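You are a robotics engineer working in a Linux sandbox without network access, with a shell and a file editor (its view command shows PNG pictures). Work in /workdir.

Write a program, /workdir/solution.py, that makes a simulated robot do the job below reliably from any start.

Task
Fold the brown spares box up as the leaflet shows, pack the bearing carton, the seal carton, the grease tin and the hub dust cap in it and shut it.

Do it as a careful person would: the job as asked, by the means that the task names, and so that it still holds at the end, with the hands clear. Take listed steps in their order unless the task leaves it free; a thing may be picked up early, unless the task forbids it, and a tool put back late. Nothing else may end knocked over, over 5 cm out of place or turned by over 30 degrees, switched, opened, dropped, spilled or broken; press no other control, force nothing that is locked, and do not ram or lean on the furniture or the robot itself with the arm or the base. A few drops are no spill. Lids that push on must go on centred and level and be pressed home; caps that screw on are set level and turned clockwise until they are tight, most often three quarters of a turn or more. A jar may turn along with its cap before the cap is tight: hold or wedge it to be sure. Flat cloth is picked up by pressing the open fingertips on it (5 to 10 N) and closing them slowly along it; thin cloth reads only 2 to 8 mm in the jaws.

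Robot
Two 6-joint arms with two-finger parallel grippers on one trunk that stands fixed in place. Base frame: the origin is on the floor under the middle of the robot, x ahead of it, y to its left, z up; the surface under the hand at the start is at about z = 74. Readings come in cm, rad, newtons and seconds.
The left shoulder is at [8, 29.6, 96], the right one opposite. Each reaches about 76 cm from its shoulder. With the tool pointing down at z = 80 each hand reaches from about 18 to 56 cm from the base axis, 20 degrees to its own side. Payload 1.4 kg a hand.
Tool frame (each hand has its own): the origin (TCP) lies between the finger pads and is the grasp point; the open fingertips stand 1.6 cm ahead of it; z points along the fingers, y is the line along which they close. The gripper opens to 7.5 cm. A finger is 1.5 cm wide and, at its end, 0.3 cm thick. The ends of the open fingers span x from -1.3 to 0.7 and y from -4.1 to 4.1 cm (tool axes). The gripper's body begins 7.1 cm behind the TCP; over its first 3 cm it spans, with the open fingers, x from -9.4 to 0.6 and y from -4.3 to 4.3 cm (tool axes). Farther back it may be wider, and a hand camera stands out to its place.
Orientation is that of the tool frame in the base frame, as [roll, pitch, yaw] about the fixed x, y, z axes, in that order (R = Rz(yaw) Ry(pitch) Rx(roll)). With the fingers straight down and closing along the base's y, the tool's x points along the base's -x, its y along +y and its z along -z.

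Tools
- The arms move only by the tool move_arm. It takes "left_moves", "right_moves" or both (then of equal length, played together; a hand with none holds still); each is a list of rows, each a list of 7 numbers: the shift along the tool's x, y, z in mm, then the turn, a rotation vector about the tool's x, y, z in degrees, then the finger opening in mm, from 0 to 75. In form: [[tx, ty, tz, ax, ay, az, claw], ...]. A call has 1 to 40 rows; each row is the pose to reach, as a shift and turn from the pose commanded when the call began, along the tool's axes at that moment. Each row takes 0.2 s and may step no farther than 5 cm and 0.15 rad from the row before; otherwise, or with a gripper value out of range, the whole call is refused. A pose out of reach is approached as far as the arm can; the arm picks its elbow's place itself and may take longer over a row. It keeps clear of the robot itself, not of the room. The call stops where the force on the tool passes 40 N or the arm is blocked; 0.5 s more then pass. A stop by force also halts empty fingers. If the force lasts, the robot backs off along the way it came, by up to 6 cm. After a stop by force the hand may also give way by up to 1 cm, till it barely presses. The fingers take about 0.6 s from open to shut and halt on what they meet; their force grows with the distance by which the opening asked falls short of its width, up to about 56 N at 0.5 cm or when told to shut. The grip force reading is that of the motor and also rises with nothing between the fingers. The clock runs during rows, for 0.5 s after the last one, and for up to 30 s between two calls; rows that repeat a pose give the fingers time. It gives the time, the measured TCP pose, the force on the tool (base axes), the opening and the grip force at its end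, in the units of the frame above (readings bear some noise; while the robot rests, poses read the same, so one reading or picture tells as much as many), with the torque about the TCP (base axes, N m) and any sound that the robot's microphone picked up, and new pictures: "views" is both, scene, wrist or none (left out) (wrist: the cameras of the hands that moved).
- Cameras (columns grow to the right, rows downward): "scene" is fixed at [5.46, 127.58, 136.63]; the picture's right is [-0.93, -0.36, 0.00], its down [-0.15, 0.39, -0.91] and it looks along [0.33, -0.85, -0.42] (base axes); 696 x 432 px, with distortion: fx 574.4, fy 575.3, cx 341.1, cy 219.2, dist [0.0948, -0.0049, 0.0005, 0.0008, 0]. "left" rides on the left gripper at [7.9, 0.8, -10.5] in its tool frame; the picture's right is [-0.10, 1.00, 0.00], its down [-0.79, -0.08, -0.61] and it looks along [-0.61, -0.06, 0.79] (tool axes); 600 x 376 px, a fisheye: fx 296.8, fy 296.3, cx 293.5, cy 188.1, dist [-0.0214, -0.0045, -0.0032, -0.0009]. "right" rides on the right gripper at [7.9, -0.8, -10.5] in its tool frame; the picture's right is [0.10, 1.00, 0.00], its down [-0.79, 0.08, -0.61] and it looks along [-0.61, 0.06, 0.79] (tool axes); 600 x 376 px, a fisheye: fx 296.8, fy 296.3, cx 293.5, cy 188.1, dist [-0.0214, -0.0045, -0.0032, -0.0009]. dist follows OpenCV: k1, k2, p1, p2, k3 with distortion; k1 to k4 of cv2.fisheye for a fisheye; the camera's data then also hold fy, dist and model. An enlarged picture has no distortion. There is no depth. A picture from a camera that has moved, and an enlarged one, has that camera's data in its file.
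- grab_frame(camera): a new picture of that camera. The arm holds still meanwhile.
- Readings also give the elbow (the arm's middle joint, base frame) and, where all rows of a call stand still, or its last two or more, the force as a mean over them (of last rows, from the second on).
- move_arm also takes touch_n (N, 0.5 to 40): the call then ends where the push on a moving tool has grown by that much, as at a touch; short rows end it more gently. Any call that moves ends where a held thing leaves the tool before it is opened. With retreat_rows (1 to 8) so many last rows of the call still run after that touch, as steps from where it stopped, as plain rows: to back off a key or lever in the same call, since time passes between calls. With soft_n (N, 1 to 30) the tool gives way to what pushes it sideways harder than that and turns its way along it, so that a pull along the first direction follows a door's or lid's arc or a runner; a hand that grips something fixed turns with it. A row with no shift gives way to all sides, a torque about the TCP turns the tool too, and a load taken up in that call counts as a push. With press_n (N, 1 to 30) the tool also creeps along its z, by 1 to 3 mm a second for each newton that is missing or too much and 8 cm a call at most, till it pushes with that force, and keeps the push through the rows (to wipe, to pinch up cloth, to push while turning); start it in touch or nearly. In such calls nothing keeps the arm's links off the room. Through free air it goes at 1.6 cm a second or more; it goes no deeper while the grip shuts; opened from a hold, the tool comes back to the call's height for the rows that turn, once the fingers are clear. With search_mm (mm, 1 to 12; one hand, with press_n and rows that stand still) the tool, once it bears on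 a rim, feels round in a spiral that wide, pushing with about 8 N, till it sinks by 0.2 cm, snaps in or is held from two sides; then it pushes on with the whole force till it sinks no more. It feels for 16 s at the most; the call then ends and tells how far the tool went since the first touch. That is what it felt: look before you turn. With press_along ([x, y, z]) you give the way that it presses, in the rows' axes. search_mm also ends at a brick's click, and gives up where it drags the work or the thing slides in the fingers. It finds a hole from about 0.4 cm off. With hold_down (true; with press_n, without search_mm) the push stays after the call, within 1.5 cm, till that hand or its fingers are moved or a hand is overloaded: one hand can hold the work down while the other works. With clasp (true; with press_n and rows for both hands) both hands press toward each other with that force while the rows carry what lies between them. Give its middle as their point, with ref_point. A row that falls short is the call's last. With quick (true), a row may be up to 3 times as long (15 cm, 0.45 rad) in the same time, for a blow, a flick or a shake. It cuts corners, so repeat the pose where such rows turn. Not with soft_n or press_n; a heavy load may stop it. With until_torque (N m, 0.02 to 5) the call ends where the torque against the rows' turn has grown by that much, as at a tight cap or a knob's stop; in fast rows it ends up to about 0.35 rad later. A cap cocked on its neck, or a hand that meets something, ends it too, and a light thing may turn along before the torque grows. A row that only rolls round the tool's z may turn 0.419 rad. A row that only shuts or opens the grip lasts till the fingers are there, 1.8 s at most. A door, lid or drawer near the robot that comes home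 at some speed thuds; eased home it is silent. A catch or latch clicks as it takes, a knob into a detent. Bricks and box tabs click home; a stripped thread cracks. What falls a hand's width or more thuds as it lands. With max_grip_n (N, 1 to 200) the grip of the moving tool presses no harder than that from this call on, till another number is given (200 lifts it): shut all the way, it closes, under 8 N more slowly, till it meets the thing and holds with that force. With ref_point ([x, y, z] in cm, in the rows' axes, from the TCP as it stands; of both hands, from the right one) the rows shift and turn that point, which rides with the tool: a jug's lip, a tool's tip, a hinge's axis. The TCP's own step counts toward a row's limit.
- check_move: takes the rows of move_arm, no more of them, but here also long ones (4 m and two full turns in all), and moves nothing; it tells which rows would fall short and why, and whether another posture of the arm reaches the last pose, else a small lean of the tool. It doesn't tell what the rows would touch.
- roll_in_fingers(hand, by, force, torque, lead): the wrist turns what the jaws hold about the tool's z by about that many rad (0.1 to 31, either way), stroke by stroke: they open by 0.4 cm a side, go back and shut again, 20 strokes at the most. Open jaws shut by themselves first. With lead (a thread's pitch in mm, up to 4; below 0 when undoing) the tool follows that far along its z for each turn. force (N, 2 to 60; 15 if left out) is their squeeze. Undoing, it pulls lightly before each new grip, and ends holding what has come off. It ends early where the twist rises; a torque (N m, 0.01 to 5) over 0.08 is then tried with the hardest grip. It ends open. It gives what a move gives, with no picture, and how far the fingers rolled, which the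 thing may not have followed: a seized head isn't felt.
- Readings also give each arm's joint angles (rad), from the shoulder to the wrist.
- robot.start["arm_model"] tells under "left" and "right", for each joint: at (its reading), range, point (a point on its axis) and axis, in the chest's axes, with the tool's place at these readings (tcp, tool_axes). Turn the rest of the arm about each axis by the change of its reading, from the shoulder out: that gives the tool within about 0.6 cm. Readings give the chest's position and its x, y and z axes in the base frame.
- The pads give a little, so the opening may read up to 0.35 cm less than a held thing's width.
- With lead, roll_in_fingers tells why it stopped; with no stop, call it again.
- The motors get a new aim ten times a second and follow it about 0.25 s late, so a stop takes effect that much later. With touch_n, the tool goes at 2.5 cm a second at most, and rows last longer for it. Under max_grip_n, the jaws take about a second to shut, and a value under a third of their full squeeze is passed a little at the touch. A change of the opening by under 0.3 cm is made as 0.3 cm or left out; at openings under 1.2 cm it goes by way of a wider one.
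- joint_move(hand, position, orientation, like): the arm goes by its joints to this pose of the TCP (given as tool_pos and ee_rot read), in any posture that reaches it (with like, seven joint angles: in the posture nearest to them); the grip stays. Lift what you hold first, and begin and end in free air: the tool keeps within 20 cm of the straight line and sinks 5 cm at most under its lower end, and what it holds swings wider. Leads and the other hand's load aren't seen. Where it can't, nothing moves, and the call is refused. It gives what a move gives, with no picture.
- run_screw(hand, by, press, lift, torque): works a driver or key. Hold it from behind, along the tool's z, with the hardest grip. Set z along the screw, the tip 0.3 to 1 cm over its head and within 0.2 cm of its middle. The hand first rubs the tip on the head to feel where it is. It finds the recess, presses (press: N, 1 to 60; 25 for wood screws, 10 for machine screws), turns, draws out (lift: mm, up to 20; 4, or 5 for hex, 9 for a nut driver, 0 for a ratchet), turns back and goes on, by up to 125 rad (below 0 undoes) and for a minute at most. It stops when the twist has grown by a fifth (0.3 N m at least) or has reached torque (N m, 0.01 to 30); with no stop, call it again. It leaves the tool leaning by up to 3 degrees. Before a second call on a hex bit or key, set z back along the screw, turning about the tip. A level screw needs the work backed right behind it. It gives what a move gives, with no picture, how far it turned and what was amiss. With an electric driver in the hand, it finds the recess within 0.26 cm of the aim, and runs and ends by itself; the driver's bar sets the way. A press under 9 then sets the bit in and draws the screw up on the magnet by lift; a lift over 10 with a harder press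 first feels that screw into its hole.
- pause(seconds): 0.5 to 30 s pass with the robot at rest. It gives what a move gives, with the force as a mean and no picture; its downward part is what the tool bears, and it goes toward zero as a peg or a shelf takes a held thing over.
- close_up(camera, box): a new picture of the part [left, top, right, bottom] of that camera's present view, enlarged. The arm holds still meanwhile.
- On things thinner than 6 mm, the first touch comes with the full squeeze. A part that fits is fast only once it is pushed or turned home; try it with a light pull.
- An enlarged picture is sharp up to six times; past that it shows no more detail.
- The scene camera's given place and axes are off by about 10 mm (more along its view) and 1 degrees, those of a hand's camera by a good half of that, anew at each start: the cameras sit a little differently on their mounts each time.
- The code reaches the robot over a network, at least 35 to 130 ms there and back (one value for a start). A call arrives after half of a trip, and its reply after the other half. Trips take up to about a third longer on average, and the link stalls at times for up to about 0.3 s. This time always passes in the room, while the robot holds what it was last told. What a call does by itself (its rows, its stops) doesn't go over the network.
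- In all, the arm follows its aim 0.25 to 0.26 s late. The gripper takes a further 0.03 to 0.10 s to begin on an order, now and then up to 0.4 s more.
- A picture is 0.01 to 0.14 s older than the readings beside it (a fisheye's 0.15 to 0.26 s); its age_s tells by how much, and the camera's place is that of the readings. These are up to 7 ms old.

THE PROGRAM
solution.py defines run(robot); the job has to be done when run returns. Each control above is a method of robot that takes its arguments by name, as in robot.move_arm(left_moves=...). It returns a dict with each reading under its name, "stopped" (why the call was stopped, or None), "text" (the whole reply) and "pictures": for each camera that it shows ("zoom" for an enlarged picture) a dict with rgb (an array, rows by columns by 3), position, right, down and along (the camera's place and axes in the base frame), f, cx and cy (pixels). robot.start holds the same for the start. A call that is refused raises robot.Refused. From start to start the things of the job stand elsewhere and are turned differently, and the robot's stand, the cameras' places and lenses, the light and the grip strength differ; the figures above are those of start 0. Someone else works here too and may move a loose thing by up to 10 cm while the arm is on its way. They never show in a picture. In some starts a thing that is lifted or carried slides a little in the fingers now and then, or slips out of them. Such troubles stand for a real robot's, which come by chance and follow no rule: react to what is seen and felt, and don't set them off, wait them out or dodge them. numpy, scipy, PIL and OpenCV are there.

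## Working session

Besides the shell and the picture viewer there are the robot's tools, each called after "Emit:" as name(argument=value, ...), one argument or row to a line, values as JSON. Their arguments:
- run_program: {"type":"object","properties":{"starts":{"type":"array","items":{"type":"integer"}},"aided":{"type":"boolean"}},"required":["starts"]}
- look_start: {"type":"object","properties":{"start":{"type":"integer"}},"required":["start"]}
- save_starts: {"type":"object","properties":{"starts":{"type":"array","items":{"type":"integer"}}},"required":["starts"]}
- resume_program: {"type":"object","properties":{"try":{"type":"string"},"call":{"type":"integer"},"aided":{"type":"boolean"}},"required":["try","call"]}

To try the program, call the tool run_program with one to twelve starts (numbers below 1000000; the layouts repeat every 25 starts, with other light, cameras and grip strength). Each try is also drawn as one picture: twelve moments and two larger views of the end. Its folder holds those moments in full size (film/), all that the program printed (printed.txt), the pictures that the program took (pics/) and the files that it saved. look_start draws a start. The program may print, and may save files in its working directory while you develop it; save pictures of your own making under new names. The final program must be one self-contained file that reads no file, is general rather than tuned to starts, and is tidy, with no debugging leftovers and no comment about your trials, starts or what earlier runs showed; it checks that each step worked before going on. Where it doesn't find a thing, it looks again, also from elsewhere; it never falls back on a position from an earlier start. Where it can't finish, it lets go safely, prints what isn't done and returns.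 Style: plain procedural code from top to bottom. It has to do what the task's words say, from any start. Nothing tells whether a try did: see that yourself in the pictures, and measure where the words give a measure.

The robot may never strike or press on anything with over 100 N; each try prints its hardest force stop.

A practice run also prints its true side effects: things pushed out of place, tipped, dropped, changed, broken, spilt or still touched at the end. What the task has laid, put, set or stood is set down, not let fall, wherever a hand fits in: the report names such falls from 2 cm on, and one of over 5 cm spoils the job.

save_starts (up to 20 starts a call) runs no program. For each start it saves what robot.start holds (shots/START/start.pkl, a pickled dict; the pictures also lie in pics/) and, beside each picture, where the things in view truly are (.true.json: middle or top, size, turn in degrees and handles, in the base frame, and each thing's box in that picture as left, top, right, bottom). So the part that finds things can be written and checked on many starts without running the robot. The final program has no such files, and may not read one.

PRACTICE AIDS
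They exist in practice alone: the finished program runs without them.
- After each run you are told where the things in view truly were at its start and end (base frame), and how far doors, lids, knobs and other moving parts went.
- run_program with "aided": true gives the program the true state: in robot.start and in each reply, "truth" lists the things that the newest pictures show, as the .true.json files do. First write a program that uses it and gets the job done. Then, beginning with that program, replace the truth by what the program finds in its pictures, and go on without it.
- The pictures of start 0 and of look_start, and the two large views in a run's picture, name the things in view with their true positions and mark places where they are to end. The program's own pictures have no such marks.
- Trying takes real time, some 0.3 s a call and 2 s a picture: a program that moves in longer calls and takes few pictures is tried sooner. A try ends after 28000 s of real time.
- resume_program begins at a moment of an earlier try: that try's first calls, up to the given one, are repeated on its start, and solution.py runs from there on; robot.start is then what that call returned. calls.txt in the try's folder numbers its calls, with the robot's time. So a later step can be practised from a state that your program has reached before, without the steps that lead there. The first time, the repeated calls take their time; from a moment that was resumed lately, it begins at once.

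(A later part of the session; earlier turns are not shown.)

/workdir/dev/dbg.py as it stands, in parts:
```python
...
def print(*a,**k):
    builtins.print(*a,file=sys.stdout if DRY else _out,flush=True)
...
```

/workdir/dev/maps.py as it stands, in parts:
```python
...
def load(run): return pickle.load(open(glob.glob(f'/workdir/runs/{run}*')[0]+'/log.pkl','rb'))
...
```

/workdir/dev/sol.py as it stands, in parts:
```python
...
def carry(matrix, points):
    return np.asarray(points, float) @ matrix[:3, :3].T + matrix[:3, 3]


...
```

```bash
cd /workdir && python3 - <<'E'
import pickle,sys
sys.path.insert(0,'/workdir/dev')
from sol import *
for run,a,b,name in (('060_start7',467,475,'seal carton'),('060_start5',109,117,'bearing carton')):
    d=pickle.load(open(f'/workdir/runs/{run}/log.pkl','rb'))
    for e in d['log']:
        if a<=e['n']<=b:
            r=e['r']; t=[(x['centre'],x.get('tilt')) for x in r.get('truth') or [] if x['name']==name]
            print(e['n'],e['name'],r.get('time_s'),len(e['args'].get('left_moves') or []),r.get('left_opening'),r.get('left_finger_force'),carry(e['tool']['left'],0*Z).round(1),t,r.get('stopped') and r['stopped'][:20],[l for l in r['text'].splitlines() if 'heard' in l])
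E
cat runs/060_start7/printed.txt | tail -5; dev/L 060_start5 555 568 | cut -c1-130; grep -A3 '^\[557' runs/060_start5/out.txt | cut -c1-200
```

```text
467 grab_frame None 0 None None [49.1 42.8 79.3] [([51.0, 43.0, 74.9], 0)] None []
468 move_arm 1105.4 5 7.49 0.1 [49.5 42.9 76. ] [([51.0, 43.0, 74.9], 0)] None []
469 move_arm 1108.4 5 5.56 15.8 [49.8 43.  76.1] [([51.0, 43.1, 74.9], 0)] None []
470 move_arm 1110.0 5 5.62 0.0 [49.7 42.9 82.8] [([50.8, 43.0, 80.8], 4)] None []
471 move_arm 1111.2 26 3.54 0.0 [49.3 43.  82.8] [([50.8, 43.1, 74.9], 0)] stopped in row 1 (le []
472 move_arm 1116.8 25 0.0 19.2 [33.7  5.1 83.7] [([50.8, 43.1, 74.9], 0)] None []
473 move_arm 1118.5 6 1.51 0.1 [33.3  5.9 87.3] [([50.8, 43.1, 74.9], 0)] None []
474 move_arm 1120.1 5 1.51 0.1 [33.5  5.9 92.5] [([50.8, 43.1, 74.9], 0)] None []
475 joint_move 1120.9 0 1.51 0.1 [33.3  6.  92.4] [([50.8, 43.1, 74.9], 0)] None []
109 grab_frame None 0 None None [27.8  4.9 79.1] [([29.1, 4.2, 75.0], 0)] None []
110 move_arm 231.7 5 7.5 0.0 [27.8  4.4 76.1] [([29.1, 4.2, 75.0], 0)] None []
111 move_arm 234.9 5 5.4 16.8 [28.3  4.2 76.1] [([29.2, 4.1, 75.0], 0)] None []
112 move_arm 236.5 3 5.46 0.1 [28.3  4.  79.1] [([29.2, 4.2, 75.2], 2)] None []
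113 move_arm 238.0 19 3.19 0.2 [28.2  4.1 79.2] [([29.2, 4.2, 75.1], 3)] stopped in row 1 (le []
114 move_arm 242.2 18 0.06 0.1 [39.8 42.2 79.4] [([29.2, 4.2, 75.1], 3)] None []
115 move_arm 244.1 6 1.57 0.1 [38.9 42.1 83. ] [([29.2, 4.2, 75.1], 3)] None []
116 move_arm 245.8 5 1.57 0.0 [39.1 42.2 88. ] [([29.2, 4.2, 75.1], 3)] None []
117 joint_move 246.6 0 1.57 0.0 [38.8 42.  88. ] [([29.2, 4.2, 75.1], 3)] None []
556 t1336 l 23 tip 0.8 -8.7 24.1 aim 0.8 -8.7 24.2 rot -0 -0 0 F 3 -5 -2 o 6.36 q 0.50 0.18 1.55 1.08 1.31 -0.58 
558 t1340 r 14 tip 28.1 32.2 23.2 aim 28.1 31.8 24.0 rot -1 -1 1 F 1 -3 -0 o 5.8 q -0.37 0.07 1.72 1.33 1.56 0.01 
559 t1345 l 20 tip 0.3 -13.1 10.4 aim -0.0 -12.9 10.8 rot -1 -1 0 F 1 -0 4 o 0.0 q -0.01 0.25 2.50 -0.15 0.72 0.71 
561 t1350 r 20 tip 0.2 32.5 4.0 aim -0.5 33.2 10.9 rot -0 -1 0 F -2 -1 -1 o 0.0 q -0.24 1.47 0.42 1.41 0.59 -0.51 
562 t1352 l 6 tip -0.1 -16.4 12.7 aim 0.3 -16.4 12.7 rot -0 1 0 F -0 2 -4 o 1.51 q -0.13 0.13 2.47 0.09 0.68 0.56 
563 t1354 l 5 tip 0.1 -16.5 17.6 aim 0.3 -16.4 17.7 rot 0 1 0 F 0 3 -5 o 1.51 q -0.13 -0.02 2.38 0.34 0.67 0.55 
564 t1356 l 6 tip -0.3 -19.8 19.7 aim 0.1 -19.8 19.9 rot -0 0 0 F -0 4 -4 o 3.0 q -0.26 -0.05 2.30 0.59 0.63 0.36 
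565 t1357 l 5 tip -0.1 -19.8 24.9 aim 0.1 -19.8 24.9 rot 0 1 0 F -0 0 -4 o 3.0 q -0.25 -0.14 2.15 0.81 0.63 0.35 
566 t1360 l 13 tip -3.0 -37.5 23.8 aim -3.1 -37.5 24.0 rot 0 -1 0 F 6 1 -4 o 3.0 q -0.37 0.04 1.73 1.36 1.55 0.02 
567 t1365 r 20 tip 28.0 32.0 23.3 aim 28.1 31.8 24.0 rot -1 -0 0 F -5 3 3 o 0.0 q -0.37 0.06 1.73 1.33 1.55 0.02 
[557] t1336 pack hub dust cap: 40.6,2.5,-156 err 0.1,-0.2,-0.2 sh 0.94 B=24(24) lid=23(22) flap=54(53) fW=91(82) nW=86(99)
    check left [ 0.1  0.4 -0.8] gain 845
Trying again: the right hand is at the end of its reach.
the right hand is at the end of its reach
```

```bash
cd /workdir
cat > dev/ang <<'E'
#!/usr/bin/env python3
# dev/ang run 'name part' [first last] : calls at which a true angle changed by >2.5
import sys,glob,pickle
d=pickle.load(open(glob.glob(f'/workdir/runs/{sys.argv[1]}*')[0]+'/log.pkl','rb'))
a,b=(int(sys.argv[3]),int(sys.argv[4])) if len(sys.argv)>3 else (0,9999)
hist={}
for e in d['log']:
    for t in e['r'].get('truth') or []:
        if sys.argv[2] in t['name'] and t.get('now') is not None and a<=e['n']<=b:
            h=hist.setdefault(t['name'][17:],[])
            if not h or abs(h[-1][1]-t['now'])>2.5: h.append((e['n'],t['now']))
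for k,h in hist.items(): print(k,' '.join(f'{n}:{v:.0f}' for n,v in h))
E
chmod +x dev/ang; dev/ang 060_start5 wing; for s in 0 2 4 6 7; do dev/ang 060_start$s wing 380 700; done | cut -c1-250; grep -h 'survey hub' runs/060_*/out.txt; grep -E '^\[(39|4[0-6])' runs/060_start5/out.txt | cut -c1-110
```

```text
right lid wing 1:0 416:7 417:16 418:29 419:18 423:15 433:32 434:149 435:170 437:161 438:99
left lid wing 1:0 382:7 383:17 384:28 385:44 386:60 388:34 389:26 399:65 400:150 404:91 435:82
left lid wing 380:43 381:60 383:33 384:26 393:32 394:65 395:151 399:91
right lid wing 380:1 421:7 422:16 423:27 424:43 425:59 427:34 428:27 437:32 438:66 439:149 440:152 443:89
right lid wing 380:0 387:5 388:14 389:23 390:42 391:59 393:28 394:23 405:29 406:59 407:150 408:155 410:151 411:91
left lid wing 382:90
left lid wing 380:90
right lid wing 381:90
left lid wing 380:60 382:34 383:28 392:35 393:67 394:149 395:152 398:89
right lid wing 380:91
right lid wing 381:26 384:36 385:56 386:149 390:89
left lid wing 381:91
  survey hub dust cap [ 61.2 -16. ] 1.07 next 0.45
  survey hub dust cap [ 65.6 -37.6] 0.99 next 0.66
  survey hub dust cap [ 26.  -18.8] 1.17 next 0.79
  survey hub dust cap [ 34.  -31.6] 1.12 next 0.57
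  survey hub dust cap [ 29.6 -34.4] 1.14 next 0.32
  survey hub dust cap [ 32.4 -46.4] 1.14 next 0.37
  survey hub dust cap [ 30.4 -32. ] 1.14 next 0.65
  survey hub dust cap [24.8  1.2] 1.15 next 0.30
  survey hub dust cap [ 51.2 -42.8] 0.57 next 0.40
[393] t934 the far lid wing: 30.8,18.2,-134 err 0.0,-0.1,0.5 sh 0.98 fW=29(26)
[409] t977 the far lid wing: 31.8,18.2,-134 err -0.1,0.2,0.1 sh 0.98 fW=91(91)
[427] t1016 the near lid wing: 31.9,18.2,-134 err 0.1,0.1,0.1 sh 0.98 nW=16(15)
[442] t1058 the near lid wing: 31.9,17.8,-136 err -0.1,0.1,0.8 sh 0.98 fW=91(82) nW=86(99)
[452] t1085 the back wall: 39.3,2.0,-157 err 0.0,0.1,0.1 sh 0.97 B=1(-0) lid=0(0) flap=-2(nan) fW=91(82) nW=86
```

```bash
cd /workdir && wc -l src/*.py && cat src/a_arm.py
```

```text
  439 src/a_arm.py
  351 src/b_see.py
  227 src/c_find.py
  453 src/d_fold.py
  279 src/e_run.py
 1749 total
"""Fold the brown spares box as its leaflet shows, pack the four parts and shut it.

Lengths are in cm. The box frame has its origin on the table under the middle of the floor panel,
y toward the lid and x toward the side wall that is nearer to the robot. It is left-handed when the
lid lies to the robot's left, so that both cases are the same with the hands swapped.
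"""
import re
from itertools import product

import cv2
import numpy as np
from scipy.ndimage import gaussian_filter, map_coordinates, median_filter
from scipy.optimize import least_squares
from scipy.spatial import cKDTree
from scipy.spatial.distance import cdist
from scipy.spatial.transform import Rotation

TABLE, BODY_FRONT, BODY_TOP, FAR_LIMIT = 74.0, 15.5, 89.5, 70.0
HANDS = ("left", "right")
SIDE = {"left": 1, "right": -1}
OTHER = {"left": "right", "right": "left"}
STATE = {}
ARM = {}


class Failed(Exception):
    """A step could not be done."""


# ---------------------------------------------------------------- geometry

def turn(vector):
    return cv2.Rodrigues(np.asarray(vector, float))[0]


def turn_vector(matrix):
    return Rotation.from_matrix(matrix).as_rotvec()


def about(axis, degrees):
    return turn(unit(axis) * np.radians(degrees))


def unit(vector):
    return np.asarray(vector, float) / np.linalg.norm(vector)


def pose(position, rotation=np.eye(3)):
    matrix = np.eye(4)
    matrix[:3, :3], matrix[:3, 3] = rotation, position
    return matrix


def nudge(six):
    return pose(six[:3], turn(six[3:]))


def inverse(matrix):
    return pose(-matrix[:3, :3].T @ matrix[:3, 3], matrix[:3, :3].T)


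def carry(matrix, points):
    return np.asarray(points, float) @ matrix[:3, :3].T + matrix[:3, 3]


def blend(a, b, share):
    return pose(a[:3, 3] + share * (b[:3, 3] - a[:3, 3]),
                a[:3, :3] @ turn(share * turn_vector(a[:3, :3].T @ b[:3, :3])))


def raised(tool, height):
    return pose(height * Z) @ tool


def backed(tool, distance):
    return tool @ pose(-distance * Z)


def gap(a, b):
    """Distance and angle (rad) between two poses."""
    return np.linalg.norm(a[:3, 3] - b[:3, 3]), np.linalg.norm(turn_vector(a[:3, :3].T @ b[:3, :3]))


def on_table(x, y, yaw):
    return pose([x, y, TABLE], about(Z, yaw))


def wrap(degrees):
    return (degrees + 180) % 360 - 180


X, Y, Z = np.eye(3)
DOWN = np.diag([-1.0, 1.0, -1.0])

# ---------------------------------------------------------------- arm model

JOINT_RANGE = np.array([[-2.58, 3.01], [-1.53, 2.05], [0.45, 3.05], [-1.535, 1.535], [0.04, 3.1], [-2.059, 2.059]])
STIFFNESS = np.array([80.0, 80.0, 80.0, 10.0, 10.0, 10.0])
MOST_TRAIL = 13.8  # the arm counts as blocked when the tool trails its command by 15 cm
# Expected size of each error of an arm: foot (6), joint zeros (6), hand on the wrist (6), play (6), sag (6).
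ERROR_SIZE = np.r_[[0.5] * 3, [0.012] * 3, [0.012] * 6, [1.2] * 3, [0.06] * 3, [0.002] * 6,
                   0.0, 0.002, 0.002, 0.012, 0.012, 0.0] + 1e-6
# Balls (x, y, z, radius) that hold the hand behind its fingers, in the tool frame.
HAND_BALLS = np.array([(x, y, -7.8, 1.3) for x in (-0.8, -4.4, -8) for y in (-4, -1.4, 1.4, 4)] +
                      [(-4.4, 0, -10, 3), (-4.4, 0, -13.3, 3), (-4.4, 0, -16.6, 3.8), (1.5, 0, -11, 1.8), (4.8, 0, -11.2, 1.6),
                       (8.3, 0, -11.5, 1.8)])


def joint_lines(hand):
    """A point on each joint's axis, the axis and the joint's reading with the upper arm upright and the tool down."""
    s = SIDE[hand]
    return [((6, 30 * s, 92), -s * Z, 0), ((8, 30 * s, 96), Y, 0), ((8, 30 * s, 122.4), Y, np.pi / 2),
            ((32.5, 30 * s, 128.4), Y, np.pi / 2), ((32.5, 30 * s, 121), s * X, np.pi / 2), ((32.5, 30 * s, 117.5), s * Z, 0)]


def chain(hand, q):
    """Tool pose and joint axes (point, direction) of the ideal arm."""
    link, axes = np.eye(4), []
    for (point, axis, zero), angle in zip(joint_lines(hand), q):
        axes.append((carry(link, point), link[:3, :3] @ axis))
        rotation = turn(axis * (angle - zero))
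        link = link @ pose(point - rotation @ point, rotation)
    return link @ pose([28.1, 30 * SIDE[hand], 104.37], DOWN), axes


def joint_angles(hand, tool):
    """Joint angles of the ideal arm for a tool pose; the elbow is stretched where it is too far."""
    s = SIDE[hand]
    wrist = carry(tool, [-4.4, 0, -16.63]) - [6, 30 * s, 96]
    heading = np.arctan2(wrist[1], wrist[0])
    back = turn(-heading * Z)
    wrist, x, z = back @ wrist, back @ tool[:3, 0], back @ tool[:3, 2]
    link = unit([z[0], 0, z[2]])
    reach = wrist - 7.4 * link - 2 * X
    upper, fore = 26.4, np.hypot(24.5, 6)
    bend = np.arccos(np.clip((reach[0] ** 2 + reach[2] ** 2 - upper ** 2 - fore ** 2) / (2 * upper * fore), -1, 1))
    q2 = np.arctan2(reach[0], reach[2]) - np.arctan2(fore * np.sin(bend), upper + fore * np.cos(bend))
    q3 = bend + np.arctan2(6, 24.5)
    q4 = np.arctan2(link[0], link[2]) % (2 * np.pi) - q2 - q3
    x0 = np.array([link[2], 0, -link[0]])
    return np.array([-s * heading, q2, q3, q4, np.pi / 2 + s * np.arcsin(z[1]),
                     -s * np.arctan2(x @ np.cross(z, x0), x @ x0)])


def slack(q):
    """How far the joints are from their ends (rad)."""
    return min(np.min(q - JOINT_RANGE[:, 0]), np.min(JOINT_RANGE[:, 1] - q))


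def bearing(hand, point):
    return np.degrees(np.arctan2(point[1] - 30 * SIDE[hand], point[0] - 6))


def span(hand, point):
    return np.hypot(point[0] - 6, point[1] - 30 * SIDE[hand])


def gravity_load(tool, axes):
    wrist = carry(tool, [-4.4, 0, -16.63])
    masses = [((axes[1][0] + axes[2][0]) / 2, 1.4, 2), ((axes[2][0] + axes[3][0]) / 2, 1.0, 3),
              ((axes[3][0] + wrist) / 2, 0.45, 4), (wrist + 5 * tool[:3, 2], 1.0, 6)]
    return np.array([sum(0.0981 * mass * ((at[0] - point[0]) * axis[1] - (at[1] - point[1]) * axis[0])
                         for at, mass, link in masses if link > j) for j, (point, axis) in enumerate(axes)])


def leverage(hand, q, point):
    """Joint torques (N m) for each newton along the base axes at a point of the tool."""
    tool, axes = chain(hand, q)
    return np.array([np.cross(axis, carry(tool, point) - at) for at, axis in axes]) / 100


def give(hand, q, point, push):
    """How far the joints (rad) and the tool (cm) give way when a point of the tool pushes with a force."""
    bend = leverage(hand, q, point) @ push / STIFFNESS
    return bend, gap(chain(hand, q)[0], chain(hand, q + bend)[0])[0]


def true_tool(hand, q, lean, errors=None):
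    """Where the tool really is at joint readings q, the joints having last moved the way of lean."""
    e = ARM[hand]["errors"] if errors is None else errors
    foot, wrist = pose([6, 30 * SIDE[hand], 92]), pose([-4.4, 0, -12])
    bent = q + e[6:12] + (e[18:24] - 0.002) * lean + e[24:30] * gravity_load(*chain(hand, q))
    return foot @ nudge(e[:6]) @ inverse(foot) @ chain(hand, bent)[0] @ wrist @ nudge(e[12:18]) @ inverse(wrist)


def solve(hand, target):
    """Joint readings at which the real tool is at the target."""
    ideal = target @ ARM[hand]["warp"]
    for _ in range(3):
        q = joint_angles(hand, ideal)
        ARM[hand]["warp"] = inverse(true_tool(hand, q, 0)) @ chain(hand, q)[0]
        ideal = target @ ARM[hand]["warp"]
    return joint_angles(hand, ideal)


def read_tool(hand):
    reading = STATE["reading"]
    return pose(reading[hand + "_tool_pos"], Rotation.from_euler("xyz", reading[hand + "_ee_rot"]).as_matrix())


def read_joints(hand):
    return joint_angles(hand, read_tool(hand))


def read_lean(hand):
    return np.tanh((joint_angles(hand, ARM[hand]["command"]) - read_joints(hand)) / 0.006)


def tool_now(hand):
    return true_tool(hand, read_joints(hand), read_lean(hand))


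def opening(hand):
    return STATE["reading"][hand + "_opening"]


# ---------------------------------------------------------------- motion

def call(name, **arguments):
    try:
        reply = getattr(STATE["robot"], name)(**arguments)
    except STATE["robot"].Refused as refusal:
        raise Failed(f"{name} was refused: {refusal}")
    if "time_s" in reply:
        STATE["reading"] = reply
    STATE["clicks"] += sum(line.count("click") for line in re.findall(r"heard:.*", reply["text"]))
    return reply


def start_arms(robot):
    STATE.update(robot=robot, reading=robot.start, clicks=0)
    for hand in HANDS:
        ARM[hand] = dict(errors=np.zeros(30), warp=np.eye(4), command=read_tool(hand), aim=read_tool(hand),
                         q=read_joints(hand), lean=np.zeros(6), grip=10 * min(opening(hand), 7.5),
                         push=np.zeros(3), touch=1.6 * Z, load=np.zeros((0, 4)),
                         friction=np.array([0.005, 0.016, 0.012, 0.011, 0.009, 0.009]), lost=False, stops=0)


def play(tracks, may_stop=False, **options):
    """Run joint tracks {hand: [(q, grip, push), ...]}, one row per entry, leading each joint by its friction and load."""
    length = max(len(track) for track in tracks.values())
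    rows = {}
    for hand, track in tracks.items():
        arm, rows[hand] = ARM[hand], []
        for q, grip, push in track + track[-1:] * (length - len(track)):
            arm["lean"] = np.clip(arm["lean"] + (q - arm["q"]) / 0.002, -1, 1)
            arm["q"], arm["grip"], arm["push"] = q, grip, push
            led = q + (arm["friction"] + 0.002 - arm["errors"][18:24]) * arm["lean"]
            if push.any():
                bend, trail = give(hand, q, arm["touch"], push)
                led = led + bend * min(1, MOST_TRAIL / trail)
            rows[hand].append((chain(hand, np.clip(led, *JOINT_RANGE.T))[0], grip))
    done = 0
    while done < length:
        steps, reached, at = {hand: [] for hand in rows}, [], {hand: ARM[hand]["command"] for hand in rows}
        for i in range(done, length):
            parts = int(max(max(np.divide(gap(at[hand], rows[hand][i][0]), (4.8, 0.145))) for hand in rows)) + 1
            reached += [i] * (parts - 1) + [i + 1]
            for hand in rows:
                goal, grip = rows[hand][i]
                steps[hand] += [(blend(at[hand], goal, (k + 1) / parts), grip) for k in range(parts)]
                at[hand] = goal
        moves = {}
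        for hand in steps:
            shifts = [(inverse(ARM[hand]["command"]) @ goal, grip) for goal, grip in steps[hand][:40]]
            moves[hand + "_moves"] = [[*map(float, 10 * shift[:3, 3]), *map(float, np.degrees(turn_vector(shift[:3, :3]))),
                                       float(grip)] for shift, grip in shifts]
            ARM[hand]["command"] = steps[hand][:40][-1][0]
        reply = call("move_arm", views="none", **moves, **options)
        done, stop = reached[:40][-1], reply["stopped"] or ""
        if stop or "out of reach" in reply["text"]:
            print("cut short:", stop or reply["text"][:300])  # dev
            for hand in steps:
                ARM[hand].update(command=read_tool(hand), lost=True)
            row = re.search(r"row (\d+)", stop)
            if "held thing left" in stop and row:
                done = reached[min(int(row[1]), len(reached)) - 1]
                continue
            for hand in steps:
                ARM[hand]["stops"] += np.linalg.norm(ARM[hand]["push"]) > 20 and "force" in stop
                ARM[hand].update(aim=tool_now(hand), q=read_joints(hand), push=np.zeros(3))
            if may_stop:
                return
            raise Failed("a move was cut short: " + (stop or "out of reach"))


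def find_command(hand):
    """After a stop the commanded pose is known only roughly: set it anew, in free air."""
    if ARM[hand]["lost"]:
        command = ARM[hand]["command"]
        call("joint_move", hand=hand, position=command[:3, 3].tolist(),
             orientation=Rotation.from_matrix(command[:3, :3]).as_euler("xyz").tolist())
        ARM[hand]["lost"] = False


def go(paths, speed=8.0, rest=0, **options):
    """Follow straight lines through {hand: [pose or (pose, grip, push), ...]} at speed cm/s, the hands in step."""
    tracks = {hand: [] for hand in paths}
    now = {hand: (ARM[hand]["aim"], ARM[hand]["grip"], ARM[hand]["push"]) for hand in paths}
    for i in range(max(map(len, paths.values()))):
        goals = {}
        for hand, path in paths.items():
            goal = path[min(i, len(path) - 1)]
            goal = goal if isinstance(goal, tuple) else (goal,)
            goals[hand] = goal + now[hand][len(goal):]
        lengths = [max(*np.multiply(gap(now[hand][0], goal), (1, 14)), abs(grip - now[hand][1]) / 20,
                       np.linalg.norm(push - now[hand][2]) / 8) for hand, (goal, grip, push) in goals.items()]
        count = max(1, int(np.ceil(max(lengths) / (0.2 * speed) - 1e-6)))
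        for hand, (goal, grip, push) in goals.items():
            for share in np.arange(1, count + 1) / count:
                q = solve(hand, blend(now[hand][0], goal, share))
                if slack(q) < -0.12:
                    raise Failed(f"the {hand} hand is at the end of its reach")
                tracks[hand].append((q, now[hand][1] + share * (grip - now[hand][1]), now[hand][2] + share * (push - now[hand][2])))
        now = goals
    for hand in paths:
        ARM[hand]["aim"] = now[hand][0]
    play({hand: track + track[-1:] * rest for hand, track in tracks.items()}, **options)


def finger_balls(width):
    """Balls (x, y, z, radius) that hold the fingers at an opening, in the tool frame."""
    one = np.array([(0, 0.3, 0.9, 0.8), (-0.3, 0.5, -1.2, 1), (-2.3, 0.4, -0.9, 0.8), (-0.5, 0.9, -3.5, 1.3),
                    (-4.4, 0.5, -2.9, 1.1), (-0.8, 1.1, -5.7, 1.5), (-4.4, 1.1, -5.5, 1.6), (-8, 1, -5.2, 1.5)])
    one[:, 1] += width / 2
    return np.vstack([one, one * [1, -1, 1, 1]])


def arm_balls(hand, track, width):
    """Centres (for each row of joint angles) and radii of balls that hold the arm and what it carries."""
    track = np.atleast_2d(track)
    link, links = np.eye(4), []
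    for (point, axis, zero), angles in zip(joint_lines(hand), track.T):
        step = np.tile(np.eye(4), (len(track), 1, 1))
        step[:, :3, :3] = Rotation.from_rotvec(np.outer(angles - zero, axis)).as_matrix()
        step[:, :3, 3] = point - step[:, :3, :3] @ point
        link = link @ step
        links.append(link)
    s = SIDE[hand]
    hand_balls = np.vstack([finger_balls(width), HAND_BALLS, ARM[hand]["load"]])
    tool = pose([28.1, 30 * s, 104.37], DOWN) @ inverse(ARM[hand]["warp"])
    parts = [(1, [(8, 30 * s, z, 4.8) for z in (109, 116, 122.4)]),
             (2, [(8 + 24.5 * share, 30 * s, 122.4 + 6 * share, 4) for share in np.linspace(0.2, 1, 6)]),
             (3, [(32.5, 30 * s, 124.5, 3.4), (35.5, 30 * s, 121, 4), (38.5, 30 * s, 121, 4)]),
             (5, np.c_[carry(tool, hand_balls[:, :3]), hand_balls[:, 3]])]
    centres = [np.einsum("nij,mj->nmi", links[i][:, :3], np.c_[np.array(balls)[:, :3], np.ones(len(balls))]) for i, balls in parts]
    return np.concatenate(centres, 1), np.concatenate([np.array(balls)[:, 3] for _, balls in parts])


def clearance(hand, track, width, things):
    """For each row of joint angles: the least distance to the things, the table, the robot's body and the other arm."""
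    centres, radii = arm_balls(hand, track, width)
    others, other_radii = arm_balls(OTHER[hand], ARM[OTHER[hand]]["q"], ARM[OTHER[hand]]["grip"] / 10)
    arms = cdist(centres.reshape(-1, 3), others[0]) - other_radii
    body = np.hypot(np.maximum(centres[..., 0] - BODY_FRONT, 0), np.maximum(centres[..., 2] - BODY_TOP, 0))
    near = [things.query(centres, distance_upper_bound=9)[0] - 0.3, centres[..., 2] - TABLE + 1, body - 1,
            FAR_LIMIT - centres[..., 0], arms.min(1).reshape(body.shape) - 1.5]
    return np.min(np.min(near, 0) - radii, 1)


def joint_track(stops, step):
    stops = np.array(stops)
    return np.vstack([np.linspace(a, b, int(np.abs(b - a).max() / step) + 1, endpoint=False)
                      for a, b in zip(stops, stops[1:])] + [stops[-1]])


def route(hand, goal, width):
    """Joint angles to pass on the way to a pose, the shortest found that keeps clear of everything."""
    things, random = cKDTree(obstacles()), np.random.default_rng(0)
    begin, end = ARM[hand]["q"], solve(hand, goal)
    width = max(width, ARM[hand]["grip"] / 10)
    first, last = clearance(hand, [begin, end], width, things)

    def above(q, height):
        return joint_angles(hand, raised(chain(hand, q)[0], height))

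    def spare(stops):
        track = joint_track(stops, 0.04)
        travel = 0.04 * np.arange(len(track))
        wanted = np.minimum(2.0, np.minimum(first + 5 * travel, last + 5 * travel[::-1]) - 0.3)
        return np.min(clearance(hand, track, width, things) - wanted)

    ways = [[begin, end]]
    for up, down in product((0, 5, 12, 20), repeat=2):
        ways.append([begin, above(begin, up), above(end, down), end])
    for _ in range(400):
        up, down = random.choice((0, 5, 12), 2)
        middle = begin + random.uniform(0.2, 0.8) * (end - begin) + random.normal(0, (0.4, 0.3, 0.3, 0.4, 0.4, 0.6))
        ways.append([begin, above(begin, up), middle, above(end, down), end])
    ways = [way for way in ways if all(slack(q) > 0.02 for q in way[1:-1])]
    ways.sort(key=lambda way: np.linalg.norm(np.diff(way, axis=0) * (3, 3, 2, 1, 1, 0.5), axis=1).sum())
    best = (-99, None)
    for way in ways:
        best = max(best, (spare(way), way), key=lambda entry: entry[0])
        if best[0] >= 0:
            break
    if best[0] < 0: print(f"  route {hand} spare {best[0]:.1f} ends {first:.1f} {last:.1f}")  # dev
    if best[0] < -1.7:
        raise Failed(f"the {hand} arm found no free way")
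    return best[1]


def swing(hand, goal, grip=None, rest=1):
    """Move freely to a pose, by the joints and round everything in the way."""
    find_command(hand)
    grip = ARM[hand]["grip"] if grip is None else grip
    track = joint_track(route(hand, goal, grip / 10), 0.09)
    ends = [track[-1] + share * (track[-2] - track[-1]) for share in (0.4, 0.1)] + [track[-1]] * (1 + rest)
    ARM[hand]["aim"] = goal
    play({hand: [(q, grip, np.zeros(3)) for q in [*track[1:-1], *ends]]})


def hand_pose(hand, tip, lean_out=0.0, lean_side=0.0, roll=0.0):
    """Fingertips at a point, turned in degrees from pointing down with the camera toward the shoulder."""
    rotation = about(Z, bearing(hand, tip)) @ about(Y, -lean_out) @ about(X, lean_side) @ about(Z, roll) @ DOWN
    return backed(pose(tip, rotation), 1.6)


def rest_pose(hand):
    return hand_pose(hand, [28, 38 * SIDE[hand], 98])


def to_rest(hand):
    if gap(ARM[hand]["aim"], rest_pose(hand))[0] > 2:
        swing(hand, rest_pose(hand), rest=0)


def back_off():
    """Stop pressing, loosen the grips and lift the hands clear of the work."""
    for hand in HANDS:
        ARM[hand].update(touch=1.6 * Z, load=np.zeros((0, 4)))
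        tool = tool_now(hand)
        if tool[2, 3] < TABLE + 22:
            grip = min(10 * opening(hand) + 15, 75)
            for path in ([(tool, grip, 0 * Z), tool, backed(tool, 4)], [raised(backed(tool, 4), 5)]):
                try:
                    go({hand: path}, speed=6)
                except Failed as failure:
                    print(failure)
```

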